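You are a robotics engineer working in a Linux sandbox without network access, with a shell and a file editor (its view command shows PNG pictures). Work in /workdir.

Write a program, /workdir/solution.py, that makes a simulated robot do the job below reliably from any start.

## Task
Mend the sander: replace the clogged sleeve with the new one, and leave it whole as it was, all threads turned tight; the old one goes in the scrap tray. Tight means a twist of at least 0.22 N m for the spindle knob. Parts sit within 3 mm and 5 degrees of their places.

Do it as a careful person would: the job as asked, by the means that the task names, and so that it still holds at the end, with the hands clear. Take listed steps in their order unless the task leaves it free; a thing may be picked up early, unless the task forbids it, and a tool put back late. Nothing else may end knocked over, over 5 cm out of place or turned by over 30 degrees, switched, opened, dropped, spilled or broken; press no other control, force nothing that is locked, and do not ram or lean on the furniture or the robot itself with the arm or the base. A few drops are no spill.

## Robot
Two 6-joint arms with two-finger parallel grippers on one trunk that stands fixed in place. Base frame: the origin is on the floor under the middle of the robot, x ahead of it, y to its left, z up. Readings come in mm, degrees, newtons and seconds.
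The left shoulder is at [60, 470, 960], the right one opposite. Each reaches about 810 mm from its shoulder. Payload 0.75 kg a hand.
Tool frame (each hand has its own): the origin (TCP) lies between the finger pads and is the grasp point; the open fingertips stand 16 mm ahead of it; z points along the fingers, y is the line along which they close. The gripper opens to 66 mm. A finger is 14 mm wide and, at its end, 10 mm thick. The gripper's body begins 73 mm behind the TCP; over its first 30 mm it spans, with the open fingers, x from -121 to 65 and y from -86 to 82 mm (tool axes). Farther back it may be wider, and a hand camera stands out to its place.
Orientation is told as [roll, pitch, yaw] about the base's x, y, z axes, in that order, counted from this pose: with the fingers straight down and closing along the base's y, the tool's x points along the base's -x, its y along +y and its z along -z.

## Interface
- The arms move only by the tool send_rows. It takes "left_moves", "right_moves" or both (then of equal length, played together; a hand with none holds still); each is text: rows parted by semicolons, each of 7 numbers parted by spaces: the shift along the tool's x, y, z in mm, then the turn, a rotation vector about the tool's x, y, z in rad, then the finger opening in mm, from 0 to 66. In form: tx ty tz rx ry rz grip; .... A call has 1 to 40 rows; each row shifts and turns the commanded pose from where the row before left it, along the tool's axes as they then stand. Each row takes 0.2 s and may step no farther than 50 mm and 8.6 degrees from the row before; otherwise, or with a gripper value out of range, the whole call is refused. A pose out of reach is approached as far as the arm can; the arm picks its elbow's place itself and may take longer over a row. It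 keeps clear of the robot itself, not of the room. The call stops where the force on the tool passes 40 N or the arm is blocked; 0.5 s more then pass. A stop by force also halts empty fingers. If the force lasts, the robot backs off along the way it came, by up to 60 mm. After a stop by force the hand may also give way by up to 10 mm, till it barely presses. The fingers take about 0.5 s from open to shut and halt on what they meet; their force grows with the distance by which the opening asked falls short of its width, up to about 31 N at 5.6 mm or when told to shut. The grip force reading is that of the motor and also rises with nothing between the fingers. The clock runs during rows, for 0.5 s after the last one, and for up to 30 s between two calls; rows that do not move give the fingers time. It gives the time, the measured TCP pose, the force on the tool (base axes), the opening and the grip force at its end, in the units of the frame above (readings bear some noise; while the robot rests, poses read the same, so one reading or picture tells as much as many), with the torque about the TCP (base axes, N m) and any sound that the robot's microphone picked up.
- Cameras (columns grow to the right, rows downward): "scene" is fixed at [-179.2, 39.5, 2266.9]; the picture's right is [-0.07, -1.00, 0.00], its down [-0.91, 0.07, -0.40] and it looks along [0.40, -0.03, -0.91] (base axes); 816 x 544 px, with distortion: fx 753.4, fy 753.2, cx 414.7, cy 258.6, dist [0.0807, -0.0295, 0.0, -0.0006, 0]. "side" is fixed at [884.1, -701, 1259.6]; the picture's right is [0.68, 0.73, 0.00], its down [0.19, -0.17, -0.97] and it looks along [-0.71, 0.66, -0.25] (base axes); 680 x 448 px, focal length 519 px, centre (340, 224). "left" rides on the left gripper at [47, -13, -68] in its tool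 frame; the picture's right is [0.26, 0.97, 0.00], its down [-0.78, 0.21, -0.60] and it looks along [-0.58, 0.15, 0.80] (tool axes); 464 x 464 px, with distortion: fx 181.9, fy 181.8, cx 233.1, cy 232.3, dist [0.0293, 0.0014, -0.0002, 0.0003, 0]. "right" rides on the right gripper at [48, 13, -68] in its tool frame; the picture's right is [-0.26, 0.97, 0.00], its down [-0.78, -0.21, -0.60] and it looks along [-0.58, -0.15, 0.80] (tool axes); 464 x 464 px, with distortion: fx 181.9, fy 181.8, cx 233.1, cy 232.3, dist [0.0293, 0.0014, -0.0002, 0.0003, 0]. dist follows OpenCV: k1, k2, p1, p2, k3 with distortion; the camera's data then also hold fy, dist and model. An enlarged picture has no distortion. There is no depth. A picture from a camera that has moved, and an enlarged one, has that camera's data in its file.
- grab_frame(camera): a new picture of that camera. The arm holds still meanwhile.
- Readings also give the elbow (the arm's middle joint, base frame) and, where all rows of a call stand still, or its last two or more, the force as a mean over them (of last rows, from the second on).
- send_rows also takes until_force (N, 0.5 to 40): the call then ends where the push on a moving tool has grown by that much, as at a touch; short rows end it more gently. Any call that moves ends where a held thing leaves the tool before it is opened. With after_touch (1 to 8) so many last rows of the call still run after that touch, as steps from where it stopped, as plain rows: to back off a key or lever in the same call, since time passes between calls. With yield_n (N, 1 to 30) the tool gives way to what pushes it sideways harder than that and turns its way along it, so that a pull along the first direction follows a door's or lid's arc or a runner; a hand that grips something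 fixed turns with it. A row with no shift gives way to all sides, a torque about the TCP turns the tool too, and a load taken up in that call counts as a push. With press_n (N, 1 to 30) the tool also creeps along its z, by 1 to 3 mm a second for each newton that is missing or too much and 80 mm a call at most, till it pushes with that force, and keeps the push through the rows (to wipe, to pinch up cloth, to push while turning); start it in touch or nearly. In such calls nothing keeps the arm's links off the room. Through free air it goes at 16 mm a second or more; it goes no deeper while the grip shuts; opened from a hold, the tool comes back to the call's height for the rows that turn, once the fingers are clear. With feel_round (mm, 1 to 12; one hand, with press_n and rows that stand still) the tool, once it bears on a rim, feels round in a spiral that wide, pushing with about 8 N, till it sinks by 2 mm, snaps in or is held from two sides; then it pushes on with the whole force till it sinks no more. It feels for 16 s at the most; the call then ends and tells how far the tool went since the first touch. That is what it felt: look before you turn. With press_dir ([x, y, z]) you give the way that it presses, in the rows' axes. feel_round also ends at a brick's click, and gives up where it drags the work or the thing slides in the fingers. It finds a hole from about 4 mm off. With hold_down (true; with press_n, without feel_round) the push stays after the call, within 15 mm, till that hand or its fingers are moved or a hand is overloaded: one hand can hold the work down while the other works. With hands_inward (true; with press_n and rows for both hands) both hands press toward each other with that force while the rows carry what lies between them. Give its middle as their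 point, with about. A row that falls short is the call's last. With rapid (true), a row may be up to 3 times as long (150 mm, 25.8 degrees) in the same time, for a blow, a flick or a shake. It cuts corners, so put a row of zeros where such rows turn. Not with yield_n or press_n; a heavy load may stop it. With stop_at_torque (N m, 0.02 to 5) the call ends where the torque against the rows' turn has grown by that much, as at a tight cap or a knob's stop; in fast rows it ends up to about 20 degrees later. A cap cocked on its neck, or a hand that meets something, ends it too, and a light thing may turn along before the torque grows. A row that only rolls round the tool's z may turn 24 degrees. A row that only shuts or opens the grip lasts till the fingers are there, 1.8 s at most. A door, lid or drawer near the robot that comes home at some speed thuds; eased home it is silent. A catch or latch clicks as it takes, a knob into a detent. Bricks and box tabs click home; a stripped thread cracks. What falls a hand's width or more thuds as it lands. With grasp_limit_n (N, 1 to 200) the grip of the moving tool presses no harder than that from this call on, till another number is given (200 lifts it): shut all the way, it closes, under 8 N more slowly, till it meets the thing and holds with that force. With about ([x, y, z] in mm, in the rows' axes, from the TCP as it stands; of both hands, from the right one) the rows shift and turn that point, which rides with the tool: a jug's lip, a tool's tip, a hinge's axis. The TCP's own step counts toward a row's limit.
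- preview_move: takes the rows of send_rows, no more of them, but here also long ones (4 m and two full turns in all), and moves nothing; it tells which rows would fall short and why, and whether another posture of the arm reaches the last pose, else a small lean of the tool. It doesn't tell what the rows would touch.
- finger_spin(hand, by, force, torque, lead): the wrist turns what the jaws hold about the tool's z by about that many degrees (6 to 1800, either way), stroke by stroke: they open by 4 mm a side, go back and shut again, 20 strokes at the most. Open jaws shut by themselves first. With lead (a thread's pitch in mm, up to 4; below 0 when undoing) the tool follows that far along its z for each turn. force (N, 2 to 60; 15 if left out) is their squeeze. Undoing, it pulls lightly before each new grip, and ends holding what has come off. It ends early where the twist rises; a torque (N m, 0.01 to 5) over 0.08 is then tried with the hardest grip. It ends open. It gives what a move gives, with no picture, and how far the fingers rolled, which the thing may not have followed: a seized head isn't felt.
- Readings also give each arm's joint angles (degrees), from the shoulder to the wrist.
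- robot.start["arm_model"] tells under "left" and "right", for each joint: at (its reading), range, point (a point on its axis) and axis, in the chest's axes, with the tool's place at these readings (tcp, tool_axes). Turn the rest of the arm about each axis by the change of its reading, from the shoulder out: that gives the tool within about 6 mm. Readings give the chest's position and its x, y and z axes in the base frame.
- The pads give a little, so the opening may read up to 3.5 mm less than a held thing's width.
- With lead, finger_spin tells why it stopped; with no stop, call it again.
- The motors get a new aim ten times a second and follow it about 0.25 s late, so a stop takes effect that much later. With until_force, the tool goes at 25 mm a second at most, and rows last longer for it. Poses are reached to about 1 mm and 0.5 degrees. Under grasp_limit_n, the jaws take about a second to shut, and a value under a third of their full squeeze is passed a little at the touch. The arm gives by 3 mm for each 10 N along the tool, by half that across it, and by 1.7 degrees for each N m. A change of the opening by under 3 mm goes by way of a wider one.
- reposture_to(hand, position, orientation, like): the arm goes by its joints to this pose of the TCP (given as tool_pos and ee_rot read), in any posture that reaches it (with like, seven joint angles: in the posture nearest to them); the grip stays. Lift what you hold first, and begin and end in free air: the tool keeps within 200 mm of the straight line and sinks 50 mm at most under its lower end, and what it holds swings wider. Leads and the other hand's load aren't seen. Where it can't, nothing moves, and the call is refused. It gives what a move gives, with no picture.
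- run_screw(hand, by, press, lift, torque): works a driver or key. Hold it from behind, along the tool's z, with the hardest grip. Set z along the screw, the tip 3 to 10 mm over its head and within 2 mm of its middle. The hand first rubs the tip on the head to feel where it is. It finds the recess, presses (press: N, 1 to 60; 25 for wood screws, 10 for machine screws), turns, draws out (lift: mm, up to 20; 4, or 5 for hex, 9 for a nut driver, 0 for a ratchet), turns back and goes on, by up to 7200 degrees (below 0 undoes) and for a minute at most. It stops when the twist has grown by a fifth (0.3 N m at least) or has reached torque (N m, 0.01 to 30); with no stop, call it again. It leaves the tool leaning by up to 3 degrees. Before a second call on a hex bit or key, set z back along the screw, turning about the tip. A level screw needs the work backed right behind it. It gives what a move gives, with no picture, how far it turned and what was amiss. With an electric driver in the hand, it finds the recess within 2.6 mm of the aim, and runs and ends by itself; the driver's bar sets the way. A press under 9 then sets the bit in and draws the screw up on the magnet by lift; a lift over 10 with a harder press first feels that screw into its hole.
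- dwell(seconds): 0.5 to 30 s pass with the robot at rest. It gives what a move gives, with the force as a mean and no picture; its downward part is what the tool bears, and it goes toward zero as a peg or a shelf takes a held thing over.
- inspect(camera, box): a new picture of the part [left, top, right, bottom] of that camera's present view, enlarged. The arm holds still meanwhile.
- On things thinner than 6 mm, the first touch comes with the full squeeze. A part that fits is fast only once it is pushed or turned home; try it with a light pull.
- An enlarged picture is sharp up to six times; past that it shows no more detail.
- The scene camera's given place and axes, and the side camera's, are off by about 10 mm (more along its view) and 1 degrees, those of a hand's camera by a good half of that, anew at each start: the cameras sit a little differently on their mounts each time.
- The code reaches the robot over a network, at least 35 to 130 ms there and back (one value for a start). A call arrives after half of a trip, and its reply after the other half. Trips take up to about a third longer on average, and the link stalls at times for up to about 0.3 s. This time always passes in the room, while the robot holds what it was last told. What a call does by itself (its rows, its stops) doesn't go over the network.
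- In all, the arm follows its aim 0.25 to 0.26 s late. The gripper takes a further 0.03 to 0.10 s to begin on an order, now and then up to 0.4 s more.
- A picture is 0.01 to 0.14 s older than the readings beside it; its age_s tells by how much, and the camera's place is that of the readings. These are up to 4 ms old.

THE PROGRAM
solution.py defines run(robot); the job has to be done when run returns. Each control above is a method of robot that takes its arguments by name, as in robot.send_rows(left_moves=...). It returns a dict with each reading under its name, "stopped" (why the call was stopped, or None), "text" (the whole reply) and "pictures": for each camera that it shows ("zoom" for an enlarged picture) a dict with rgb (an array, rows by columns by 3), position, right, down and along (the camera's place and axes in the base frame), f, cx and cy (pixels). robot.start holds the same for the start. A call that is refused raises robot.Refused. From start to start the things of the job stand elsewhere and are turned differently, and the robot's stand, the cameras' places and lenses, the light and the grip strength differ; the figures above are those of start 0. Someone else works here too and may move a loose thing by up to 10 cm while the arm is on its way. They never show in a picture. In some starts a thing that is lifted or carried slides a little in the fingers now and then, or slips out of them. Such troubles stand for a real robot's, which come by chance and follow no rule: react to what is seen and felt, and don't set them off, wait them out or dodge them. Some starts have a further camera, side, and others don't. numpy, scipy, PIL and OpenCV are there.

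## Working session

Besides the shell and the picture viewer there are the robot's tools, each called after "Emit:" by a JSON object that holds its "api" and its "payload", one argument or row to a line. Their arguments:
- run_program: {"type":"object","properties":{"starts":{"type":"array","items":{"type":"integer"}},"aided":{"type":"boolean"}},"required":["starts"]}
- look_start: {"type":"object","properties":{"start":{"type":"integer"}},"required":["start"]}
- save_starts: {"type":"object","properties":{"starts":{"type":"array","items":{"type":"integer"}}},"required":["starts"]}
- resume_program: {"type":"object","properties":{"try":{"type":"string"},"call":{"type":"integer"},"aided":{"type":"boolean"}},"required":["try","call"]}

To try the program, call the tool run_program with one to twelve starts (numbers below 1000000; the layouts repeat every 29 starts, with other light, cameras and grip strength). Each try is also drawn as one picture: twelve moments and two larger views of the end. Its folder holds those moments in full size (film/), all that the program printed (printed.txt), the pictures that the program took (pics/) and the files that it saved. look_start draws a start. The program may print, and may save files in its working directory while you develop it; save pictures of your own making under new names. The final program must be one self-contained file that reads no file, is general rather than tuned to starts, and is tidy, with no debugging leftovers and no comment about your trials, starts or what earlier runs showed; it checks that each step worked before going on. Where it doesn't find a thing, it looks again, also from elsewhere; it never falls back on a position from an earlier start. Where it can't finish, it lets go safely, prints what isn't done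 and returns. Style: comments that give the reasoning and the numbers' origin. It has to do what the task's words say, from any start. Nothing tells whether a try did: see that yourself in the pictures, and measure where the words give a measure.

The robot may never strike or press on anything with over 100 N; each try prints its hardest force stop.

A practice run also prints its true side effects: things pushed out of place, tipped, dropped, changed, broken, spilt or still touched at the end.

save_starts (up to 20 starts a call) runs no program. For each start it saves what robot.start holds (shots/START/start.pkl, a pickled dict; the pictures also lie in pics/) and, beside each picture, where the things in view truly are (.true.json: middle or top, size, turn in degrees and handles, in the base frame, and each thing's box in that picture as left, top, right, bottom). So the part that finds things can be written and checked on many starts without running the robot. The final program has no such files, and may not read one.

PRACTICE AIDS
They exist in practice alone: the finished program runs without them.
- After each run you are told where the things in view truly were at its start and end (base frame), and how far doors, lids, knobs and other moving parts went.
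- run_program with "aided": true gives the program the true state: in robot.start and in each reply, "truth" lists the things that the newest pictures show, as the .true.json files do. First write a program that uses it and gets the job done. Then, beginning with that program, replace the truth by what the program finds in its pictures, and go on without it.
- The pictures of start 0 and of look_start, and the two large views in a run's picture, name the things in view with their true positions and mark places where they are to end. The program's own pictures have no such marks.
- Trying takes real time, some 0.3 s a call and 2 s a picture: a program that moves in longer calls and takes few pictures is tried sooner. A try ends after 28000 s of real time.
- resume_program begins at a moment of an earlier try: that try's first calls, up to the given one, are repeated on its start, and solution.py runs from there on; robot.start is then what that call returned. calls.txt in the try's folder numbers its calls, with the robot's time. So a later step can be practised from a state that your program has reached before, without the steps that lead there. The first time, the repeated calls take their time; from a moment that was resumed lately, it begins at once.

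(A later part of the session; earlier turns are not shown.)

```bash
cd /workdir; python3 - <<'E'
import pickle, numpy as np, json, cv2, os
s=pickle.load(open('shots/0/start.pkl','rb'))
print(s.keys())
print(json.dumps(s.get('arm_model'),default=lambda a:a.tolist()))
for i in range(40):
    s=pickle.load(open(f'shots/{i}/start.pkl','rb'))
    T={}
    for c in s['pictures']:
        for t in json.load(open(f'shots/{i}/pics/000_{c}.true.json'))['things']:
            T[t['name']]=t
    print(i, list(s['pictures']), s['chest position'], s['left_tool_pos'])
    for n,t in T.items():
        print('    ',n,t.get('centre',t.get('top')),t['size'],t['yaw'],t.get('foot_top_z'))
E
```

```text
dict_keys(['stopped', 'text', 'time', 'left_tool_pos', 'left_ee_rot', 'left_wrist_force', 'left_ft_torque', 'left_finger_gap', 'left_grip_force', 'left_joint angles', 'left_elbow', 'right_tool_pos', 'right_ee_rot', 'right_wrist_force', 'right_ft_torque', 'right_finger_gap', 'right_grip_force', 'right_joint angles', 'right_elbow', 'chest position', 'chest axes', 'pictures'])
null
0 ['scene', 'right', 'left', 'side'] [0.4, -0.5, 960.7] [300.6, 470.5, 1158.3]
     spindle sander [357.0, 145.0, 984.0] [200.0, 200.0, 192.0] -98.0 [888.0, 1080.0]
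     new sleeve [510.0, -16.0, 926.0] [55.0, 55.0, 76.0] -87.0 [888.0, 964.0]
     drum washer [357.0, 145.0, 1047.0] [56.0, 56.0, 9.0] -98.0 [1043.0, 1052.0]
     spacer collar [357.0, 145.0, 1059.0] [22.0, 22.0, 14.0] -98.0 [1052.0, 1066.0]
     spindle knob [357.0, 145.0, 1076.0] [39.0, 37.0, 20.0] -98.0 [1066.0, 1086.0]
     clogged sleeve [357.0, 145.0, 1004.0] [55.0, 55.0, 76.0] -98.0 [966.0, 1042.0]
     tray [445.0, -232.0, 892.0] [124.0, 124.0] -83.0 None
     scrap tray [445.0, -232.0, 903.0] [130.0, 130.0, 30.0] -83.0 [888.0, 918.0]
     hand brush [590.0, -650.0, 939.0] [284.0, 36.0, 78.0] -85.0 [900.0, 978.0]
1 ['scene', 'right', 'left', 'side'] [-0.7, 0.4, 960.2] [300.5, 470.8, 1156.3]
     spindle sander [424.0, 110.0, 984.0] [200.0, 200.0, 192.0] -81.0 [888.0, 1080.0]
     new sleeve [359.0, -71.0, 926.0] [55.0, 55.0, 76.0] 6.0 [888.0, 964.0]
     drum washer [424.0, 110.0, 1047.0] [56.0, 56.0, 9.0] -81.0 [1043.0, 1052.0]
     spacer collar [424.0, 110.0, 1059.0] [22.0, 22.0, 14.0] -81.0 [1052.0, 1066.0]
     spindle knob [424.0, 110.0, 1076.0] [39.0, 37.0, 20.0] -81.0 [1066.0, 1086.0]
     clogged sleeve [424.0, 110.0, 1004.0] [55.0, 55.0, 76.0] -81.0 [966.0, 1042.0]
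     tray [357.0, -218.0, 892.0] [124.0, 124.0] -89.0 None
     scrap tray [357.0, -218.0, 903.0] [130.0, 130.0, 30.0] -89.0 [888.0, 918.0]
     hand brush [590.0, -650.0, 939.0] [284.0, 36.0, 78.0] -85.0 [900.0, 978.0]
2 ['scene', 'right', 'left', 'side'] [0.3, 0.6, 959.3] [300.6, 469.4, 1156.4]
     spindle sander [419.0, 104.0, 984.0] [200.0, 200.0, 192.0] -90.0 [888.0, 1080.0]
     new sleeve [447.0, -105.0, 926.0] [55.0, 55.0, 76.0] 51.0 [888.0, 964.0]
     drum washer [419.0, 104.0, 1047.0] [56.0, 56.0, 9.0] -90.0 [1043.0, 1052.0]
     spacer collar [419.0, 104.0, 1059.0] [22.0, 22.0, 14.0] -90.0 [1052.0, 1066.0]
     spindle knob [419.0, 104.0, 1076.0] [39.0, 37.0, 20.0] -90.0 [1066.0, 1086.0]
     clogged sleeve [419.0, 104.0, 1004.0] [55.0, 55.0, 76.0] -90.0 [966.0, 1042.0]
     tray [332.0, -250.0, 892.0] [124.0, 124.0] -116.0 None
     scrap tray [332.0, -250.0, 903.0] [130.0, 130.0, 30.0] -116.0 [888.0, 918.0]
     hand brush [540.0, -700.0, 939.0] [284.0, 36.0, 78.0] -85.0 [900.0, 978.0]
3 ['scene', 'right', 'left', 'side'] [-1.6, 1.3, 959.5] [300.0, 470.6, 1157.1]
     spindle sander [413.0, 120.0, 984.0] [200.0, 200.0, 192.0] -107.0 [888.0, 1080.0]
     new sleeve [427.0, -61.0, 926.0] [55.0, 55.0, 76.0] 176.0 [888.0, 964.0]
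     drum washer [413.0, 120.0, 1047.0] [56.0, 56.0, 9.0] -107.0 [1043.0, 1052.0]
     spacer collar [413.0, 120.0, 1059.0] [22.0, 22.0, 14.0] -107.0 [1052.0, 1066.0]
     spindle knob [413.0, 120.0, 1076.0] [39.0, 37.0, 20.0] -107.0 [1066.0, 1086.0]
     clogged sleeve [413.0, 120.0, 1004.0] [55.0, 55.0, 76.0] -107.0 [966.0, 1042.0]
     tray [460.0, -232.0, 892.0] [124.0, 124.0] -81.0 None
     scrap tray [460.0, -232.0, 903.0] [130.0, 130.0, 30.0] -81.0 [888.0, 918.0]
4 ['scene', 'right', 'left', 'side'] [0.5, -0.2, 958.9] [285.0, 210.9, 1214.0]
     spindle sander [417.0, 162.0, 984.0] [200.0, 200.0, 192.0] -82.0 [888.0, 1080.0]
     new sleeve [421.0, -16.0, 926.0] [55.0, 55.0, 76.0] 89.0 [888.0, 964.0]
     drum washer [417.0, 162.0, 1047.0] [56.0, 56.0, 9.0] -82.0 [1043.0, 1052.0]
     spacer collar [417.0, 162.0, 1059.0] [22.0, 22.0, 14.0] -82.0 [1052.0, 1066.0]
     spindle knob [417.0, 162.0, 1076.0] [39.0, 37.0, 20.0] -82.0 [1066.0, 1086.0]
     clogged sleeve [417.0, 162.0, 1004.0] [55.0, 55.0, 76.0] -82.0 [966.0, 1042.0]
     tray [418.0, -185.0, 892.0] [124.0, 124.0] -107.0 None
     scrap tray [418.0, -185.0, 903.0] [130.0, 130.0, 30.0] -107.0 [888.0, 918.0]
     hand brush [590.0, -650.0, 939.0] [284.0, 36.0, 78.0] -85.0 [900.0, 978.0]
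5 ['scene', 'right', 'left', 'side'] [0.9, -0.9, 959.6] [282.3, 214.2, 1215.3]
     spindle sander [377.0, 173.0, 984.0] [200.0, 200.0, 192.0] -92.0 [888.0, 1080.0]
     new sleeve [381.0, -34.0, 926.0] [55.0, 55.0, 76.0] -75.0 [888.0, 964.0]
     drum washer [377.0, 173.0, 1047.0] [56.0, 56.0, 9.0] -92.0 [1043.0, 1052.0]
     spacer collar [377.0, 173.0, 1059.0] [22.0, 22.0, 14.0] -92.0 [1052.0, 1066.0]
     spindle knob [377.0, 173.0, 1076.0] [39.0, 37.0, 20.0] -92.0 [1066.0, 1086.0]
     clogged sleeve [377.0, 173.0, 1004.0] [55.0, 55.0, 76.0] -92.0 [966.0, 1042.0]
     tray [400.0, -171.0, 892.0] [124.0, 124.0] -93.0 None
     hand brush [590.0, -600.0, 939.0] [284.0, 36.0, 78.0] -85.0 [900.0, 978.0]
     scrap tray [400.0, -171.0, 903.0] [130.0, 130.0, 30.0] -93.0 [888.0, 918.0]
6 ['scene', 'right', 'left', 'side'] [0.0, 0.4, 959.7] [285.0, 211.8, 1214.3]
     spindle sander [419.0, 121.0, 984.0] [200.0, 200.0, 192.0] -89.0 [888.0, 1080.0]
     new sleeve [317.0, -61.0, 926.0] [55.0, 55.0, 76.0] 173.0 [888.0, 964.0]
     drum washer [419.0, 121.0, 1047.0] [56.0, 56.0, 9.0] -89.0 [1043.0, 1052.0]
     spacer collar [419.0, 121.0, 1059.0] [22.0, 22.0, 14.0] -89.0 [1052.0, 1066.0]
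     spindle knob [419.0, 121.0, 1076.0] [39.0, 37.0, 20.0] -89.0 [1066.0, 1086.0]
     clogged sleeve [419.0, 121.0, 1004.0] [55.0, 55.0, 76.0] -89.0 [966.0, 1042.0]
     tray [340.0, -199.0, 892.0] [124.0, 124.0] -90.0 None
     scrap tray [340.0, -199.0, 903.0] [130.0, 130.0, 30.0] -90.0 [888.0, 918.0]
     hand brush [540.0, -700.0, 939.0] [284.0, 36.0, 78.0] -85.0 [900.0, 978.0]
7 ['scene', 'right', 'left', 'side'] [0.7, 0.0, 960.7] [299.2, 469.2, 1156.5]
     spindle sander [400.0, 110.0, 984.0] [200.0, 200.0, 192.0] -94.0 [888.0, 1080.0]
     new sleeve [417.0, -58.0, 926.0] [55.0, 55.0, 76.0] -48.0 [888.0, 964.0]
     drum washer [400.0, 110.0, 1047.0] [56.0, 56.0, 9.0] -94.0 [1043.0, 1052.0]
     spacer collar [400.0, 110.0, 1059.0] [22.0, 22.0, 14.0] -94.0 [1052.0, 1066.0]
     spindle knob [400.0, 110.0, 1076.0] [39.0, 37.0, 20.0] -94.0 [1066.0, 1086.0]
     clogged sleeve [400.0, 110.0, 1004.0] [55.0, 55.0, 76.0] -94.0 [966.0, 1042.0]
     tray [370.0, -247.0, 892.0] [124.0, 124.0] -102.0 None
     scrap tray [370.0, -247.0, 903.0] [130.0, 130.0, 30.0] -102.0 [888.0, 918.0]
     hand brush [540.0, -700.0, 939.0] [284.0, 36.0, 78.0] -85.0 [900.0, 978.0]
8 ['scene', 'right', 'left', 'side'] [0.6, -0.4, 959.4] [301.5, 470.4, 1156.8]
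     spindle sander [331.0, 78.0, 984.0] [200.0, 200.0, 192.0] -97.0 [888.0, 1080.0]
     new sleeve [328.0, -120.0, 926.0] [55.0, 55.0, 76.0] 99.0 [888.0, 964.0]
     drum washer [331.0, 78.0, 1047.0] [56.0, 56.0, 9.0] -97.0 [1043.0, 1052.0]
     spacer collar [331.0, 78.0, 1059.0] [22.0, 22.0, 14.0] -97.0 [1052.0, 1066.0]
     spindle knob [331.0, 78.0, 1076.0] [39.0, 37.0, 20.0] -97.0 [1066.0, 1086.0]
     clogged sleeve [331.0, 78.0, 1004.0] [55.0, 55.0, 76.0] -97.0 [966.0, 1042.0]
     tray [274.0, -282.0, 892.0] [124.0, 124.0] -86.0 None
     scrap tray [274.0, -282.0, 903.0] [130.0, 130.0, 30.0] -86.0 [888.0, 918.0]
     hand brush [540.0, -700.0, 939.0] [284.0, 36.0, 78.0] -85.0 [900.0, 978.0]
9 ['scene', 'right', 'left', 'side'] [-0.0, 0.5, 960.1] [294.3, 195.9, 1213.3]
     spindle sander [404.0, 136.0, 984.0] [200.0, 200.0, 192.0] -67.0 [888.0, 1080.0]
     new sleeve [330.0, -68.0, 926.0] [55.0, 55.0, 76.0] -38.0 [888.0, 964.0]
     drum washer [404.0, 136.0, 1047.0] [56.0, 56.0, 9.0] -67.0 [1043.0, 1052.0]
     spacer collar [404.0, 136.0, 1059.0] [22.0, 22.0, 14.0] -67.0 [1052.0, 1066.0]
     spindle knob [404.0, 136.0, 1076.0] [39.0, 37.0, 20.0] -67.0 [1066.0, 1086.0]
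     clogged sleeve [404.0, 136.0, 1004.0] [55.0, 55.0, 76.0] -67.0 [966.0, 1042.0]
     tray [422.0, -212.0, 892.0] [124.0, 124.0] -84.0 None
     scrap tray [422.0, -212.0, 903.0] [130.0, 130.0, 30.0] -84.0 [888.0, 918.0]
     hand brush [590.0, -650.0, 939.0] [284.0, 36.0, 78.0] -85.0 [900.0, 978.0]
10 ['scene', 'right', 'left', 'side'] [0.3, -0.2, 960.7] [300.0, 469.3, 1157.2]
     spindle sander [377.0, 84.0, 984.0] [200.0, 200.0, 192.0] -78.0 [888.0, 1080.0]
     new sleeve [412.0, -80.0, 926.0] [55.0, 55.0, 76.0] -2.0 [888.0, 964.0]
     drum washer [377.0, 84.0, 1047.0] [56.0, 56.0, 9.0] -78.0 [1043.0, 1052.0]
     spacer collar [377.0, 84.0, 1059.0] [22.0, 22.0, 14.0] -78.0 [1052.0, 1066.0]
     spindle knob [377.0, 84.0, 1076.0] [39.0, 37.0, 20.0] -78.0 [1066.0, 1086.0]
     clogged sleeve [377.0, 84.0, 1004.0] [55.0, 55.0, 76.0] -78.0 [966.0, 1042.0]
     tray [334.0, -219.0, 892.0] [124.0, 124.0] -68.0 None
     scrap tray [334.0, -219.0, 903.0] [130.0, 130.0, 30.0] -68.0 [888.0, 918.0]
     hand brush [540.0, -700.0, 939.0] [284.0, 36.0, 78.0] -85.0 [900.0, 978.0]
11 ['scene', 'right', 'left', 'side'] [-1.6, 0.6, 959.4] [285.5, 210.9, 1214.6]
     spindle sander [406.0, 157.0, 984.0] [200.0, 200.0, 192.0] -104.0 [888.0, 1080.0]
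     new sleeve [454.0, -47.0, 926.0] [55.0, 55.0, 76.0] 59.0 [888.0, 964.0]
     drum washer [406.0, 157.0, 1047.0] [56.0, 56.0, 9.0] -104.0 [1043.0, 1052.0]
     spacer collar [406.0, 157.0, 1059.0] [22.0, 22.0, 14.0] -104.0 [1052.0, 1066.0]
     spindle knob [406.0, 157.0, 1076.0] [39.0, 37.0, 20.0] -104.0 [1066.0, 1086.0]
     clogged sleeve [406.0, 157.0, 1004.0] [55.0, 55.0, 76.0] -104.0 [966.0, 1042.0]
     tray [465.0, -218.0, 892.0] [124.0, 124.0] -89.0 None
     scrap tray [465.0, -218.0, 903.0] [130.0, 130.0, 30.0] -89.0 [888.0, 918.0]
     hand brush [590.0, -650.0, 939.0] [284.0, 36.0, 78.0] -85.0 [900.0, 978.0]
12 ['scene', 'right', 'left', 'side'] [-0.3, -0.7, 960.2] [301.9, 469.5, 1156.1]
     spindle sander [409.0, 138.0, 984.0] [200.0, 200.0, 192.0] -93.0 [888.0, 1080.0]
     new sleeve [533.0, -64.0, 926.0] [55.0, 55.0, 76.0] 29.0 [888.0, 964.0]
     drum washer [409.0, 138.0, 1047.0] [56.0, 56.0, 9.0] -93.0 [1043.0, 1052.0]
     spacer collar [409.0, 138.0, 1059.0] [22.0, 22.0, 14.0] -93.0 [1052.0, 1066.0]
     spindle knob [409.0, 138.0, 1076.0] [39.0, 37.0, 20.0] -93.0 [1066.0, 1086.0]
     clogged sleeve [409.0, 138.0, 1004.0] [55.0, 55.0, 76.0] -93.0 [966.0, 1042.0]
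     tray [325.0, -209.0, 892.0] [124.0, 124.0] -86.0 None
     scrap tray [325.0, -209.0, 903.0] [130.0, 130.0, 30.0] -86.0 [888.0, 918.0]
     hand brush [590.0, -650.0, 939.0] [284.0, 36.0, 78.0] -85.0 [900.0, 978.0]
13 ['scene', 'right', 'left', 'side'] [-0.3, 0.6, 959.9] [291.1, 201.6, 1214.5]
     spindle sander [451.0, 202.0, 984.0] [200.0, 200.0, 192.0] -75.0 [888.0, 1080.0]
     new sleeve [397.0, 10.0, 926.0] [55.0, 55.0, 76.0] -114.0 [888.0, 964.0]
     drum washer [451.0, 202.0, 1047.0] [56.0, 56.0, 9.0] -75.0 [1043.0, 1052.0]
     spacer collar [451.0, 202.0, 1059.0] [22.0, 22.0, 14.0] -75.0 [1052.0, 1066.0]
     spindle knob [451.0, 202.0, 1076.0] [39.0, 37.0, 20.0] -75.0 [1066.0, 1086.0]
     clogged sleeve [451.0, 202.0, 1004.0] [55.0, 55.0, 76.0] -75.0 [966.0, 1042.0]
     tray [413.0, -144.0, 892.0] [124.0, 124.0] -54.0 None
     hand brush [590.0, -600.0, 939.0] [284.0, 36.0, 78.0] -85.0 [900.0, 978.0]
     scrap tray [413.0, -144.0, 903.0] [130.0, 130.0, 30.0] -54.0 [888.0, 918.0]
14 ['scene', 'right', 'left', 'side'] [0.2, -0.7, 960.2] [301.3, 469.4, 1157.0]
     spindle sander [405.0, 115.0, 984.0] [200.0, 200.0, 192.0] -95.0 [888.0, 1080.0]
     new sleeve [342.0, -75.0, 926.0] [55.0, 55.0, 76.0] 113.0 [888.0, 964.0]
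     drum washer [405.0, 115.0, 1047.0] [56.0, 56.0, 9.0] -95.0 [1043.0, 1052.0]
     spacer collar [405.0, 115.0, 1059.0] [22.0, 22.0, 14.0] -95.0 [1052.0, 1066.0]
     spindle knob [405.0, 115.0, 1076.0] [39.0, 37.0, 20.0] -95.0 [1066.0, 1086.0]
     clogged sleeve [405.0, 115.0, 1004.0] [55.0, 55.0, 76.0] -95.0 [966.0, 1042.0]
     tray [478.0, -184.0, 892.0] [124.0, 124.0] -94.0 None
     hand brush [590.0, -650.0, 939.0] [284.0, 36.0, 78.0] -85.0 [900.0, 978.0]
     scrap tray [478.0, -184.0, 903.0] [130.0, 130.0, 30.0] -94.0 [888.0, 918.0]
15 ['scene', 'right', 'left', 'side'] [-0.0, -0.0, 960.5] [300.7, 470.3, 1157.0]
     spindle sander [382.0, 68.0, 984.0] [200.0, 200.0, 192.0] -110.0 [888.0, 1080.0]
     new sleeve [340.0, -162.0, 926.0] [55.0, 55.0, 76.0] -48.0 [888.0, 964.0]
     drum washer [382.0, 68.0, 1047.0] [56.0, 56.0, 9.0] -110.0 [1043.0, 1052.0]
     spacer collar [382.0, 68.0, 1059.0] [22.0, 22.0, 14.0] -110.0 [1052.0, 1066.0]
     spindle knob [382.0, 68.0, 1076.0] [39.0, 37.0, 20.0] -110.0 [1066.0, 1086.0]
     clogged sleeve [382.0, 68.0, 1004.0] [55.0, 55.0, 76.0] -110.0 [966.0, 1042.0]
     tray [488.0, -279.0, 892.0] [124.0, 124.0] -99.0 None
     scrap tray [488.0, -279.0, 903.0] [130.0, 130.0, 30.0] -99.0 [888.0, 918.0]
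     hand brush [590.0, -700.0, 939.0] [284.0, 36.0, 78.0] -85.0 [900.0, 978.0]
16 ['scene', 'right', 'left', 'side'] [0.4, 0.7, 959.0] [300.1, 470.8, 1156.2]
     spindle sander [407.0, 136.0, 984.0] [200.0, 200.0, 192.0] -110.0 [888.0, 1080.0]
     new sleeve [329.0, -71.0, 926.0] [55.0, 55.0, 76.0] -33.0 [888.0, 964.0]
     drum washer [407.0, 136.0, 1047.0] [56.0, 56.0, 9.0] -110.0 [1043.0, 1052.0]
     spacer collar [407.0, 136.0, 1059.0] [22.0, 22.0, 14.0] -110.0 [1052.0, 1066.0]
     spindle knob [407.0, 136.0, 1076.0] [39.0, 37.0, 20.0] -110.0 [1066.0, 1086.0]
     clogged sleeve [407.0, 136.0, 1004.0] [55.0, 55.0, 76.0] -110.0 [966.0, 1042.0]
     tray [430.0, -217.0, 892.0] [124.0, 124.0] -67.0 None
     scrap tray [430.0, -217.0, 903.0] [130.0, 130.0, 30.0] -67.0 [888.0, 918.0]
     hand brush [590.0, -650.0, 939.0] [284.0, 36.0, 78.0] -85.0 [900.0, 978.0]
17 ['scene', 'right', 'left', 'side'] [0.4, 0.1, 959.4] [290.6, 203.6, 1214.5]
     spindle sander [408.0, 123.0, 984.0] [200.0, 200.0, 192.0] -92.0 [888.0, 1080.0]
     new sleeve [303.0, -135.0, 926.0] [55.0, 55.0, 76.0] -83.0 [888.0, 964.0]
     drum washer [408.0, 123.0, 1047.0] [56.0, 56.0, 9.0] -92.0 [1043.0, 1052.0]
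     spacer collar [408.0, 123.0, 1059.0] [22.0, 22.0, 14.0] -92.0 [1052.0, 1066.0]
     spindle knob [408.0, 123.0, 1076.0] [39.0, 37.0, 20.0] -92.0 [1066.0, 1086.0]
     clogged sleeve [408.0, 123.0, 1004.0] [55.0, 55.0, 76.0] -92.0 [966.0, 1042.0]
     tray [455.0, -84.0, 892.0] [124.0, 124.0] 175.0 None
     hand brush [540.0, -700.0, 939.0] [284.0, 36.0, 78.0] -85.0 [900.0, 978.0]
18 ['scene', 'right', 'left', 'side'] [0.8, 0.3, 959.9] [300.7, 470.3, 1157.2]
     spindle sander [333.0, 85.0, 984.0] [200.0, 200.0, 192.0] -93.0 [888.0, 1080.0]
     new sleeve [404.0, -88.0, 926.0] [55.0, 55.0, 76.0] 110.0 [888.0, 964.0]
     drum washer [333.0, 85.0, 1047.0] [56.0, 56.0, 9.0] -93.0 [1043.0, 1052.0]
     spacer collar [333.0, 85.0, 1059.0] [22.0, 22.0, 14.0] -93.0 [1052.0, 1066.0]
     spindle knob [333.0, 85.0, 1076.0] [39.0, 37.0, 20.0] -93.0 [1066.0, 1086.0]
< truncated lines 187-210 >
...[900.0, 978.0]
21 ['scene', 'right', 'left', 'side'] [0.5, 0.3, 960.9] [300.2, 191.1, 1214.6]
     spindle sander [405.0, 175.0, 984.0] [200.0, 200.0, 192.0] -68.0 [888.0, 1080.0]
     new sleeve [330.0, -15.0, 926.0] [55.0, 55.0, 76.0] -17.0 [888.0, 964.0]
     drum washer [405.0, 175.0, 1047.0] [56.0, 56.0, 9.0] -68.0 [1043.0, 1052.0]
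     spacer collar [405.0, 175.0, 1059.0] [22.0, 22.0, 14.0] -68.0 [1052.0, 1066.0]
     spindle knob [405.0, 175.0, 1076.0] [39.0, 37.0, 20.0] -68.0 [1066.0, 1086.0]
     clogged sleeve [405.0, 175.0, 1004.0] [55.0, 55.0, 76.0] -68.0 [966.0, 1042.0]
     tray [492.0, -155.0, 892.0] [124.0, 124.0] -72.0 None
     hand brush [590.0, -600.0, 939.0] [284.0, 36.0, 78.0] -85.0 [900.0, 978.0]
22 ['scene', 'right', 'left', 'side'] [0.3, 0.1, 959.4] [300.7, 469.3, 1156.3]
     spindle sander [398.0, 112.0, 984.0] [200.0, 200.0, 192.0] -87.0 [888.0, 1080.0]
     new sleeve [483.0, -44.0, 926.0] [55.0, 55.0, 76.0] 99.0 [888.0, 964.0]
     drum washer [398.0, 112.0, 1047.0] [56.0, 56.0, 9.0] -87.0 [1043.0, 1052.0]
     spacer collar [398.0, 112.0, 1059.0] [22.0, 22.0, 14.0] -87.0 [1052.0, 1066.0]
     spindle knob [398.0, 112.0, 1076.0] [39.0, 37.0, 20.0] -87.0 [1066.0, 1086.0]
     clogged sleeve [398.0, 112.0, 1004.0] [55.0, 55.0, 76.0] -87.0 [966.0, 1042.0]
     tray [326.0, -198.0, 892.0] [124.0, 124.0] -61.0 None
     scrap tray [326.0, -198.0, 903.0] [130.0, 130.0, 30.0] -61.0 [888.0, 918.0]
     hand brush [540.0, -700.0, 939.0] [284.0, 36.0, 78.0] -85.0 [900.0, 978.0]
23 ['scene', 'right', 'left', 'side'] [-0.3, 1.1, 959.5] [300.5, 469.4, 1156.7]
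     spindle sander [398.0, 134.0, 984.0] [200.0, 200.0, 192.0] -75.0 [888.0, 1080.0]
     new sleeve [302.0, -51.0, 926.0] [55.0, 55.0, 76.0] 64.0 [888.0, 964.0]
     drum washer [398.0, 134.0, 1047.0] [56.0, 56.0, 9.0] -75.0 [1043.0, 1052.0]
     spacer collar [398.0, 134.0, 1059.0] [22.0, 22.0, 14.0] -75.0 [1052.0, 1066.0]
     spindle knob [398.0, 134.0, 1076.0] [39.0, 37.0, 20.0] -75.0 [1066.0, 1086.0]
     clogged sleeve [398.0, 134.0, 1004.0] [55.0, 55.0, 76.0] -75.0 [966.0, 1042.0]
     tray [400.0, -215.0, 892.0] [124.0, 124.0] -69.0 None
     scrap tray [400.0, -215.0, 903.0] [130.0, 130.0, 30.0] -69.0 [888.0, 918.0]
     hand brush [590.0, -650.0, 939.0] [284.0, 36.0, 78.0] -85.0 [900.0, 978.0]
24 ['scene', 'right', 'left', 'side'] [-0.5, -0.6, 960.1] [300.2, 470.0, 1156.2]
     spindle sander [358.0, 86.0, 984.0] [200.0, 200.0, 192.0] -76.0 [888.0, 1080.0]
     new sleeve [330.0, -123.0, 926.0] [55.0, 55.0, 76.0] -70.0 [888.0, 964.0]
     drum washer [358.0, 86.0, 1047.0] [56.0, 56.0, 9.0] -76.0 [1043.0, 1052.0]
     spacer collar [358.0, 86.0, 1059.0] [22.0, 22.0, 14.0] -76.0 [1052.0, 1066.0]
     spindle knob [358.0, 86.0, 1076.0] [39.0, 37.0, 20.0] -76.0 [1066.0, 1086.0]
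     clogged sleeve [358.0, 86.0, 1004.0] [55.0, 55.0, 76.0] -76.0 [966.0, 1042.0]
     tray [321.0, -265.0, 892.0] [124.0, 124.0] -102.0 None
     scrap tray [321.0, -265.0, 903.0] [130.0, 130.0, 30.0] -102.0 [888.0, 918.0]
     hand brush [540.0, -700.0, 939.0] [284.0, 36.0, 78.0] -85.0 [900.0, 978.0]
25 ['scene', 'right', 'left', 'side'] [0.0, 0.8, 960.9] [270.8, 228.2, 1213.9]
     spindle sander [408.0, 155.0, 984.0] [200.0, 200.0, 192.0] -91.0 [888.0, 1080.0]
     new sleeve [483.0, -21.0, 926.0] [55.0, 55.0, 76.0] 54.0 [888.0, 964.0]
     drum washer [408.0, 155.0, 1047.0] [56.0, 56.0, 9.0] -91.0 [1043.0, 1052.0]
     spacer collar [408.0, 155.0, 1059.0] [22.0, 22.0, 14.0] -91.0 [1052.0, 1066.0]
     spindle knob [408.0, 155.0, 1076.0] [39.0, 37.0, 20.0] -91.0 [1066.0, 1086.0]
     clogged sleeve [408.0, 155.0, 1004.0] [55.0, 55.0, 76.0] -91.0 [966.0, 1042.0]
     tray [344.0, -176.0, 892.0] [124.0, 124.0] -86.0 None
     scrap tray [344.0, -176.0, 903.0] [130.0, 130.0, 30.0] -86.0 [888.0, 918.0]
     hand brush [590.0, -650.0, 939.0] [284.0, 36.0, 78.0] -85.0 [900.0, 978.0]
26 ['scene', 'right', 'left', 'side'] [0.4, 0.5, 961.1] [299.8, 469.5, 1156.4]
     spindle sander [371.0, 112.0, 984.0] [200.0, 200.0, 192.0] -72.0 [888.0, 1080.0]
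     new sleeve [307.0, -115.0, 926.0] [55.0, 55.0, 76.0] 77.0 [888.0, 964.0]
     drum washer [371.0, 112.0, 1047.0] [56.0, 56.0, 9.0] -72.0 [1043.0, 1052.0]
     spacer collar [371.0, 112.0, 1059.0] [22.0, 22.0, 14.0] -72.0 [1052.0, 1066.0]
     spindle knob [371.0, 112.0, 1076.0] [39.0, 37.0, 20.0] -72.0 [1066.0, 1086.0]
     clogged sleeve [371.0, 112.0, 1004.0] [55.0, 55.0, 76.0] -72.0 [966.0, 1042.0]
     tray [362.0, -252.0, 892.0] [124.0, 124.0] -77.0 None
     scrap tray [362.0, -252.0, 903.0] [130.0, 130.0, 30.0] -77.0 [888.0, 918.0]
     hand brush [540.0, -700.0, 939.0] [284.0, 36.0, 78.0] -85.0 [900.0, 978.0]
27 ['scene', 'right', 'left', 'side'] [0.2, 0.2, 959.4] [272.3, 227.1, 1214.3]
     spindle sander [405.0, 165.0, 984.0] [200.0, 200.0, 192.0] -102.0 [888.0, 1080.0]
     new sleeve [385.0, -19.0, 926.0] [55.0, 55.0, 76.0] -14.0 [888.0, 964.0]
     drum washer [405.0, 165.0, 1047.0] [56.0, 56.0, 9.0] -102.0 [1043.0, 1052.0]
     spacer collar [405.0, 165.0, 1059.0] [22.0, 22.0, 14.0] -102.0 [1052.0, 1066.0]
     spindle knob [405.0, 165.0, 1076.0] [39.0, 37.0, 20.0] -102.0 [1066.0, 1086.0]
     clogged sleeve [405.0, 165.0, 1004.0] [55.0, 55.0, 76.0] -102.0 [966.0, 1042.0]
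     tray [498.0, -183.0, 892.0] [124.0, 124.0] -103.0 None
     hand brush [590.0, -650.0, 939.0] [284.0, 36.0, 78.0] -85.0 [900.0, 978.0]
     scrap tray [498.0, -183.0, 903.0] [130.0, 130.0, 30.0] -103.0 [888.0, 918.0]
28 ['scene', 'right', 'left', 'side'] [-0.1, -0.1, 959.1] [300.6, 471.0, 1156.9]
     spindle sander [377.0, 110.0, 984.0] [200.0, 200.0, 192.0] -98.0 [888.0, 1080.0]
     new sleeve [414.0, -64.0, 926.0] [55.0, 55.0, 76.0] 151.0 [888.0, 964.0]
     drum washer [377.0, 110.0, 1047.0] [56.0, 56.0, 9.0] -98.0 [1043.0, 1052.0]
     spacer collar [377.0, 110.0, 1059.0] [22.0, 22.0, 14.0] -98.0 [1052.0, 1066.0]
     spindle knob [377.0, 110.0, 1076.0] [39.0, 37.0, 20.0] -98.0 [1066.0, 1086.0]
     clogged sleeve [377.0, 110.0, 1004.0] [55.0, 55.0, 76.0] -98.0 [966.0, 1042.0]
     tray [434.0, -268.0, 892.0] [124.0, 124.0] -82.0 None
     scrap tray [434.0, -268.0, 903.0] [130.0, 130.0, 30.0] -82.0 [888.0, 918.0]
     hand brush [590.0, -700.0, 939.0] [284.0, 36.0, 78.0] -85.0 [900.0, 978.0]
29 ['scene', 'right', 'left', 'side'] [0.7, -1.7, 959.3] [301.1, 472.2, 1157.2]
     spindle sander [357.0, 145.0, 984.0] [200.0, 200.0, 192.0] -98.0 [888.0, 1080.0]
     new sleeve [510.0, -16.0, 926.0] [55.0, 55.0, 76.0] -87.0 [888.0, 964.0]
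     drum washer [357.0, 145.0, 1047.0] [56.0, 56.0, 9.0] -98.0 [1043.0, 1052.0]
     spacer collar [357.0, 145.0, 1059.0] [22.0, 22.0, 14.0] -98.0 [1052.0, 1066.0]
     spindle knob [357.0, 145.0, 1076.0] [39.0, 37.0, 20.0] -98.0 [1066.0, 1086.0]
     clogged sleeve [357.0, 145.0, 1004.0] [55.0, 55.0, 76.0] -98.0 [966.0, 1042.0]
     tray [445.0, -232.0, 892.0] [124.0, 124.0] -83.0 None
     scrap tray [445.0, -232.0, 903.0] [130.0, 130.0, 30.0] -83.0 [888.0, 918.0]
     hand brush [590.0, -650.0, 939.0] [284.0, 36.0, 78.0] -85.0 [900.0, 978.0]
30 ['scene', 'right', 'left', 'side'] [0.2, 0.2, 959.2] [300.8, 470.9, 1157.8]
     spindle sander [424.0, 110.0, 984.0] [200.0, 200.0, 192.0] -81.0 [888.0, 1080.0]
     new sleeve [359.0, -71.0, 926.0] [55.0, 55.0, 76.0] 6.0 [888.0, 964.0]
     drum washer [424.0, 110.0, 1047.0] [56.0, 56.0, 9.0] -81.0 [1043.0, 1052.0]
     spacer collar [424.0, 110.0, 1059.0] [22.0, 22.0, 14.0] -81.0 [1052.0, 1066.0]
     spindle knob [424.0, 110.0, 1076.0] [39.0, 37.0, 20.0] -81.0 [1066.0, 1086.0]
     clogged sleeve [424.0, 110.0, 1004.0] [55.0, 55.0, 76.0] -81.0 [966.0, 1042.0]
     tray [357.0, -218.0, 892.0] [124.0, 124.0] -89.0 None
     scrap tray [357.0, -218.0, 903.0] [130.0, 130.0, 30.0] -89.0 [888.0, 918.0]
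     hand brush [590.0, -650.0, 939.0] [284.0, 36.0, 78.0] -85.0 [900.0, 978.0]
31 ['scene', 'right', 'left', 'side'] [0.6, -0.7, 960.4] [301.1, 469.7, 1157.2]
     spindle sander [419.0, 104.0, 984.0] [200.0, 200.0, 192.0] -90.0 [888.0, 1080.0]
     new sleeve [447.0, -105.0, 926.0] [55.0, 55.0, 76.0] 51.0 [888.0, 964.0]
     drum washer [419.0, 104.0, 1047.0] [56.0, 56.0, 9.0] -90.0 [1043.0, 1052.0]
     spacer collar [419.0, 104.0, 1059.0] [22.0, 22.0, 14.0] -90.0 [1052.0, 1066.0]
     spindle knob [419.0, 104.0, 1076.0] [39.0, 37.0, 20.0] -90.0 [1066.0, 1086.0]
     clogged sleeve [419.0, 104.0, 1004.0] [55.0, 55.0, 76.0] -90.0 [966.0, 1042.0]
     tray [332.0, -250.0, 892.0] [124.0, 124.0] -116.0 None
     scrap tray [332.0, -250.0, 903.0] [130.0, 130.0, 30.0] -116.0 [888.0, 918.0]
     hand brush [540.0, -700.0, 939.0] [284.0, 36.0, 78.0] -85.0 [900.0, 978.0]
32 ['scene', 'right', 'left', 'side'] [0.1, -0.2, 959.5] [301.2, 470.5, 1156.1]
     spindle sander [413.0, 120.0, 984.0] [200.0, 200.0, 192.0] -107.0 [888.0, 1080.0]
     new sleeve [427.0, -61.0, 926.0] [55.0, 55.0, 76.0] 176.0 [888.0, 964.0]
     drum washer [413.0, 120.0, 1047.0] [56.0, 56.0, 9.0] -107.0 [1043.0, 1052.0]
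     spacer collar [413.0, 120.0, 1059.0] [22.0, 22.0, 14.0] -107.0 [1052.0, 1066.0]
     spindle knob [413.0, 120.0, 1076.0] [39.0, 37.0, 20.0] -107.0 [1066.0, 1086.0]
     clogged sleeve [413.0, 120.0, 1004.0] [55.0, 55.0, 76.0] -107.0 [966.0, 1042.0]
     tray [460.0, -232.0, 892.0] [124.0, 124.0] -81.0 None
     scrap tray [460.0, -232.0, 903.0] [130.0, 130.0, 30.0] -81.0 [888.0, 918.0]
33 ['scene', 'right', 'left', 'side'] [0.2, -1.0, 959.5] [277.2, 220.1, 1216.2]
     spindle sander [417.0, 162.0, 984.0] [200.0, 200.0, 192.0] -82.0 [888.0, 1080.0]
     new sleeve [421.0, -16.0, 926.0] [55.0, 55.0, 76.0] 89.0 [888.0, 964.0]
     drum washer [417.0, 162.0, 1047.0] [56.0, 56.0, 9.0] -82.0 [1043.0, 1052.0]
     spacer collar [417.0, 162.0, 1059.0] [22.0, 22.0, 14.0] -82.0 [1052.0, 1066.0]
     spindle knob [417.0, 162.0, 1076.0] [39.0, 37.0, 20.0] -82.0 [1066.0, 1086.0]
     clogged sleeve [417.0, 162.0, 1004.0] [55.0, 55.0, 76.0] -82.0 [966.0, 1042.0]
     tray [418.0, -185.0, 892.0] [124.0, 124.0] -107.0 None
     scrap tray [418.0, -185.0, 903.0] [130.0, 130.0, 30.0] -107.0 [888.0, 918.0]
     hand brush [590.0, -650.0, 939.0] [284.0, 36.0, 78.0] -85.0 [900.0, 978.0]
34 ['scene', 'right', 'left', 'side'] [-0.4, 0.2, 959.8] [285.9, 209.0, 1214.5]
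     spindle sander [377.0, 173.0, 984.0] [200.0, 200.0, 192.0] -92.0 [888.0, 1080.0]
     new sleeve [381.0, -34.0, 926.0] [55.0, 55.0, 76.0] -75.0 [888.0, 964.0]
     drum washer [377.0, 173.0, 1047.0] [56.0, 56.0, 9.0] -92.0 [1043.0, 1052.0]
     spacer collar [377.0, 173.0, 1059.0] [22.0, 22.0, 14.0] -92.0 [1052.0, 1066.0]
     spindle knob [377.0, 173.0, 1076.0] [39.0, 37.0, 20.0] -92.0 [1066.0, 1086.0]
     clogged sleeve [377.0, 173.0, 1004.0] [55.0, 55.0, 76.0] -92.0 [966.0, 1042.0]
     tray [400.0, -171.0, 892.0] [124.0, 124.0] -93.0 None
     hand brush [590.0, -600.0, 939.0] [284.0, 36.0, 78.0] -85.0 [900.0, 978.0]
     scrap tray [400.0, -171.0, 903.0] [130.0, 130.0, 30.0] -93.0 [888.0, 918.0]
35 ['scene', 'right', 'left', 'side'] [0.7, 0.4, 959.9] [301.4, 469.8, 1158.1]
     spindle sander [419.0, 121.0, 984.0] [200.0, 200.0, 192.0] -89.0 [888.0, 1080.0]
     new sleeve [317.0, -61.0, 926.0] [55.0, 55.0, 76.0] 173.0 [888.0, 964.0]
     drum washer [419.0, 121.0, 1047.0] [56.0, 56.0, 9.0] -89.0 [1043.0, 1052.0]
     spacer collar [419.0, 121.0, 1059.0] [22.0, 22.0, 14.0] -89.0 [1052.0, 1066.0]
     spindle knob [419.0, 121.0, 1076.0] [39.0, 37.0, 20.0] -89.0 [1066.0, 1086.0]
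     clogged sleeve [419.0, 121.0, 1004.0] [55.0, 55.0, 76.0] -89.0 [966.0, 1042.0]
     tray [340.0, -199.0, 892.0] [124.0, 124.0] -90.0 None
     scrap tray [340.0, -199.0, 903.0] [130.0, 130.0, 30.0] -90.0 [888.0, 918.0]
     hand brush [540.0, -700.0, 939.0] [284.0, 36.0, 78.0] -85.0 [900.0, 978.0]
36 ['scene', 'right', 'left', 'side'] [0.4, 0.8, 959.9] [243.9, 156.2, 1213.6]
     spindle sander [400.0, 110.0, 984.0] [200.0, 200.0, 192.0] -94.0 [888.0, 1080.0]
     new sleeve [417.0, -58.0, 926.0] [55.0, 55.0, 76.0] -48.0 [888.0, 964.0]
     drum washer [400.0, 110.0, 1047.0] [56.0, 56.0, 9.0] -94.0 [1043.0, 1052.0]
     spacer collar [400.0, 110.0, 1059.0] [22.0, 22.0, 14.0] -94.0 [1052.0, 1066.0]
     spindle knob [400.0, 110.0, 1076.0] [39.0, 37.0, 20.0] -94.0 [1066.0, 1086.0]
     clogged sleeve [400.0, 110.0, 1004.0] [55.0, 55.0, 76.0] -94.0 [966.0, 1042.0]
     tray [370.0, -247.0, 892.0] [124.0, 124.0] -102.0 None
     scrap tray [370.0, -247.0, 903.0] [130.0, 130.0, 30.0] -102.0 [888.0, 918.0]
     hand brush [540.0, -700.0, 939.0] [284.0, 36.0, 78.0] -85.0 [900.0, 978.0]
37 ['scene', 'right', 'left', 'side'] [-0.5, -0.4, 960.0] [300.4, 470.4, 1156.9]
     spindle sander [331.0, 78.0, 984.0] [200.0, 200.0, 192.0] -97.0 [888.0, 1080.0]
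     new sleeve [328.0, -120.0, 926.0] [55.0, 55.0, 76.0] 99.0 [888.0, 964.0]
     drum washer [331.0, 78.0, 1047.0] [56.0, 56.0, 9.0] -97.0 [1043.0, 1052.0]
     spacer collar [331.0, 78.0, 1059.0] [22.0, 22.0, 14.0] -97.0 [1052.0, 1066.0]
     spindle knob [331.0, 78.0, 1076.0] [39.0, 37.0, 20.0] -97.0 [1066.0, 1086.0]
     clogged sleeve [331.0, 78.0, 1004.0] [55.0, 55.0, 76.0] -97.0 [966.0, 1042.0]
     tray [274.0, -282.0, 892.0] [124.0, 124.0] -86.0 None
     scrap tray [274.0, -282.0, 903.0] [130.0, 130.0, 30.0] -86.0 [888.0, 918.0]
     hand brush [540.0, -700.0, 939.0] [284.0, 36.0, 78.0] -85.0 [900.0, 978.0]
38 ['scene', 'right', 'left', 'side'] [0.8, -0.2, 960.2] [292.4, 202.0, 1213.1]
     spindle sander [404.0, 136.0, 984.0] [200.0, 200.0, 192.0] -67.0 [888.0, 1080.0]
     new sleeve [330.0, -68.0, 926.0] [55.0, 55.0, 76.0] -38.0 [888.0, 964.0]
     drum washer [404.0, 136.0, 1047.0] [56.0, 56.0, 9.0] -67.0 [1043.0, 1052.0]
     spacer collar [404.0, 136.0, 1059.0] [22.0, 22.0, 14.0] -67.0 [1052.0, 1066.0]
     spindle knob [404.0, 136.0, 1076.0] [39.0, 37.0, 20.0] -67.0 [1066.0, 1086.0]
     clogged sleeve [404.0, 136.0, 1004.0] [55.0, 55.0, 76.0] -67.0 [966.0, 1042.0]
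     tray [422.0, -212.0, 892.0] [124.0, 124.0] -84.0 None
     scrap tray [422.0, -212.0, 903.0] [130.0, 130.0, 30.0] -84.0 [888.0, 918.0]
     hand brush [590.0, -650.0, 939.0] [284.0, 36.0, 78.0] -85.0 [900.0, 978.0]
39 ['scene', 'right', 'left', 'side'] [0.2, 0.2, 959.5] [299.8, 468.9, 1157.1]
     spindle sander [377.0, 84.0, 984.0] [200.0, 200.0, 192.0] -78.0 [888.0, 1080.0]
     new sleeve [412.0, -80.0, 926.0] [55.0, 55.0, 76.0] -2.0 [888.0, 964.0]
     drum washer [377.0, 84.0, 1047.0] [56.0, 56.0, 9.0] -78.0 [1043.0, 1052.0]
     spacer collar [377.0, 84.0, 1059.0] [22.0, 22.0, 14.0] -78.0 [1052.0, 1066.0]
     spindle knob [377.0, 84.0, 1076.0] [39.0, 37.0, 20.0] -78.0 [1066.0, 1086.0]
     clogged sleeve [377.0, 84.0, 1004.0] [55.0, 55.0, 76.0] -78.0 [966.0, 1042.0]
     tray [334.0, -219.0, 892.0] [124.0, 124.0] -68.0 None
     scrap tray [334.0, -219.0, 903.0] [130.0, 130.0, 30.0] -68.0 [888.0, 918.0]
     hand brush [540.0, -700.0, 939.0] [284.0, 36.0, 78.0] -85.0 [900.0, 978.0]
```

```bash
cd /workdir; mkdir -p v; cat > util.py <<'E'
import pickle, numpy as np, json, cv2, os
def load(i):
    s=pickle.load(open(f'/workdir/shots/{i}/start.pkl','rb'))
    T={}
    for c in s['pictures']:
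        for t in json.load(open(f'/workdir/shots/{i}/pics/000_{c}.true.json'))['things']:
            T.setdefault(t['name'],t)
    return s,T
def save(path,rgb): cv2.imwrite(path,np.ascontiguousarray(rgb[...,::-1]))
def grid(ims,n):
    h=max(i.shape[0] for i in ims); w=max(i.shape[1] for i in ims)
    rows=(len(ims)+n-1)//n
    out=np.zeros((rows*h,n*w,3),np.uint8)
    for k,i in enumerate(ims):
        if i.ndim==2: i=np.dstack([i]*3)
        out[(k//n)*h:(k//n)*h+i.shape[0],(k%n)*w:(k%n)*w+i.shape[1]]=i
    return out
E
python3 - <<'E'
from util import *
ims=[]
for i in range(1,13):
    s,T=load(i)
    im=s['pictures']['scene']['rgb'].copy()
    cv2.putText(im,str(i),(10,40),0,1.2,(255,255,0),2)
    ims.append(cv2.resize(im,(612,408),interpolation=cv2.INTER_AREA))
save('v/m1.png',grid(ims,3))
s,T=load(0)
a=s['pictures']['side']['rgb'][160:370,380:560]
b=s['pictures']['scene']['rgb'][170:380,260:440]
save('v/z0.png',cv2.resize(np.hstack([a,b]),None,fx=4,fy=4,interpolation=cv2.INTER_CUBIC))
for i in range(40):
    s,T=load(i); p=s['pictures']
    print(i,p['scene']['position'],p['scene']['f'],p['side']['position'] if 'side' in p else None,p['left']['f'],s['left_ee_rot'],s['right_tool_pos'])
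E
```

```text
0 [-179.2   39.5 2266.9] 753.4 [ 884.1 -701.  1259.6] 181.9 [0.0, 0.6, 0.1] [300.1, -470.6, 1156.5]
1 [ 432.5 -283.1 1969.1] 753.4 [-374.7  558.4 1268.9] 181.9 [0.2, 0.7, 0.1] [300.8, -471.1, 1156.7]
2 [ 257.2 -264.1 1984.2] 732.3 [ 605.7 -838.8 1293.2] 181.9 [0.1, 0.7, -0.2] [299.7, -469.2, 1156.7]
3 [ 265.4 -343.7 1951.4] 746.3 [1042.7  567.8 1259.2] 181.9 [0.0, 0.8, 0.1] [299.1, -470.7, 1157.5]
4 [ 350.9 -374.1 1879.8] 632.2 [ 122.4 -866.6 1240.6] 181.9 [0.6, 0.4, -0.1] [301.2, -471.2, 1157.9]
5 [ 391.6 -377.6 1870. ] 636.3 [1072.5 -918.9 1402.1] 181.9 [0.6, 0.5, 0.0] [299.5, -469.6, 1157.5]
6 [   7.2 -228.1 1843.3] 588.7 [-230.   441.2 1277.7] 181.9 [0.6, 0.4, 0.0] [300.4, -470.4, 1157.7]
7 [ 260.2 -353.8 1951.3] 706.8 [  52.   849.3 1295.1] 181.9 [0.1, 0.7, 0.0] [300.5, -469.6, 1157.1]
8 [  52.7  -76.7 2005.1] 753.4 [1030.1 -905.6 1484.4] 181.9 [-0.2, 0.5, 0.0] [301.1, -471.4, 1156.9]
9 [ 473.5 -312.5 1878.5] 604.8 [1044.7 -408.4 1251.1] 181.9 [0.6, 0.5, -0.1] [300.8, -469.5, 1157.9]
10 [ 146.6  217.  1986.3] 753.4 [ 948.5  590.6 1326.4] 181.9 [0.0, 0.7, 0.0] [300.7, -468.3, 1157.1]
11 [ 571.8 -178.2 1895.2] 661.2 [ 812.2 -746.3 1272.5] 181.9 [0.6, 0.4, -0.1] [300.2, -469.9, 1158.1]
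12 [ 533.7 -246.4 1963.8] 734.0 [ 543.3 -823.5 1429.1] 181.9 [0.0, 0.5, 0.0] [300.4, -470.6, 1156.5]
13 [ 644.4 -136.1 1907.4] 686.4 [ 714.4 -821.8 1284.8] 181.9 [0.7, 0.5, 0.0] [300.4, -469.6, 1157.3]
14 [  96.4 -124.1 1983.9] 753.4 [ 662.  -807.7 1336.5] 181.9 [0.0, 0.8, 0.1] [299.8, -469.9, 1156.3]
15 [  46.7 -182.9 1964.1] 753.4 [ 1011.2 -1399.7  1689.2] 181.9 [-0.1, 0.8, 0.0] [301.0, -470.0, 1156.2]
16 [-186.    85.1 2268.3] 753.4 [1089.4 -968.5 1305.6] 181.9 [0.0, 0.6, 0.0] [300.3, -469.7, 1158.0]
17 [ 404.9 -307.9 1871.4] 738.7 [1372.3 -197.1 1452.3] 181.9 [0.5, 0.5, -0.1] [300.5, -470.9, 1157.3]
18 [ 108.4 -211.3 1979.1] 753.4 [ 749.7  759.4 1323.7] 181.9 [-0.1, 0.6, 0.1] [300.9, -469.9, 1156.1]
19 [ 166.6 -217.6 1904.6] 649.3 [ 574.7 -811.4 1423. ] 181.9 [0.7, 0.6, 0.0] [301.1, -469.5, 1157.7]
20 [ 156.9 -290.1 1960.9] 753.4 [ 787.  -746.2 1330. ] 181.9 [0.1, 0.7, 0.1] [299.3, -470.7, 1156.3]
21 [  96.1 -290.7 1881.1] 738.5 [ 769.9 -735.2 1366. ] 181.9 [-1.6, -1.2, -0.1] [301.6, -469.6, 1156.2]
22 [ 578.1 -715.  1595.8] 618.1 [1592.7  878.8 1657.7] 181.9 [0.0, 0.7, 0.0] [301.7, -471.8, 1157.7]
23 [   9.6   94.5 1973.7] 753.4 [1496.   -61.4 1456.3] 181.9 [0.1, 0.7, -0.1] [299.7, -470.4, 1157.6]
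24 [ -80.5  660.3 1621.9] 753.4 [ 861.1  672.1 1271.2] 181.9 [-0.1, 0.6, 0.0] [301.5, -470.1, 1157.3]
25 [ 572.6 -166.7 1872.7] 691.7 [ 788.3 -701.3 1371.9] 181.9 [0.7, 0.3, 0.0] [300.6, -470.6, 1156.0]
26 [  98.  -174.8 1987. ] 737.0 [ 677.5 -801.8 1246.9] 181.9 [0.0, 0.9, 0.0] [300.0, -470.2, 1158.0]
27 [ 656.7  -82.5 1868.9] 736.0 [1313.4 -690.1 1425.9] 181.9 [0.6, 0.4, 0.0] [301.6, -469.7, 1157.8]
28 [1.700e+00 1.310e+01 1.965e+03] 753.4 [-353.1  578.1 1308.3] 181.9 [0.0, 0.6, -0.1] [300.6, -469.2, 1156.8]
29 [ 296.7 -396.5 2308.8] 753.4 [ 758.7 -737.8 1419.2] 181.9 [0.1, 0.6, 0.0] [300.4, -471.1, 1158.0]
30 [ 2.0000e-01 -2.6400e+01  1.9618e+03] 753.4 [1080.5 -980.4 1318.3] 181.9 [0.0, 0.6, 0.2] [300.2, -470.2, 1156.7]
31 [ -35.6   28.9 1959. ] 615.3 [ 765.4  757.1 1299.3] 181.9 [0.1, 0.7, -0.2] [299.4, -469.4, 1157.0]
32 [ -72.6 -707.7 2065.5] 753.4 [ 810.3  759.4 1298.1] 181.9 [0.0, 0.6, 0.0] [299.5, -470.9, 1155.9]
33 [ 439.1 -204.  1916.7] 649.8 [ 645.5 -841.9 1253.8] 181.9 [0.5, 0.5, -0.1] [301.4, -470.3, 1157.8]
34 [ 248.7 -375.5 1873.1] 658.8 [-359.5  315.8 1320. ] 181.9 [0.6, 0.5, -0.1] [301.3, -470.3, 1157.9]
35 [ 298.9 -294.5 1976.1] 753.4 [  766.4 -1081.3  1558.1] 181.9 [0.2, 0.6, -0.1] [300.7, -468.6, 1157.3]
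36 [  64.  -203.7 1853.7] 599.9 [ 506.8 -821.1 1424.6] 181.9 [0.5, 0.5, -0.2] [300.7, -470.9, 1157.6]
37 [ 481.2  686.9 1657.6] 671.0 [  49.4 -856.3 1370.4] 181.9 [0.1, 0.7, 0.2] [300.1, -471.2, 1157.4]
38 [ 258.4 -206.2 1915.6] 664.2 [ 952.2 -997.8 1470. ] 181.9 [0.6, 0.6, 0.0] [300.6, -469.2, 1157.3]
39 [  89.8  193.6 1980.6] 753.4 [ 930.1  610.1 1327.5] 181.9 [0.2, 0.7, 0.0] [300.3, -469.1, 1156.8]
```

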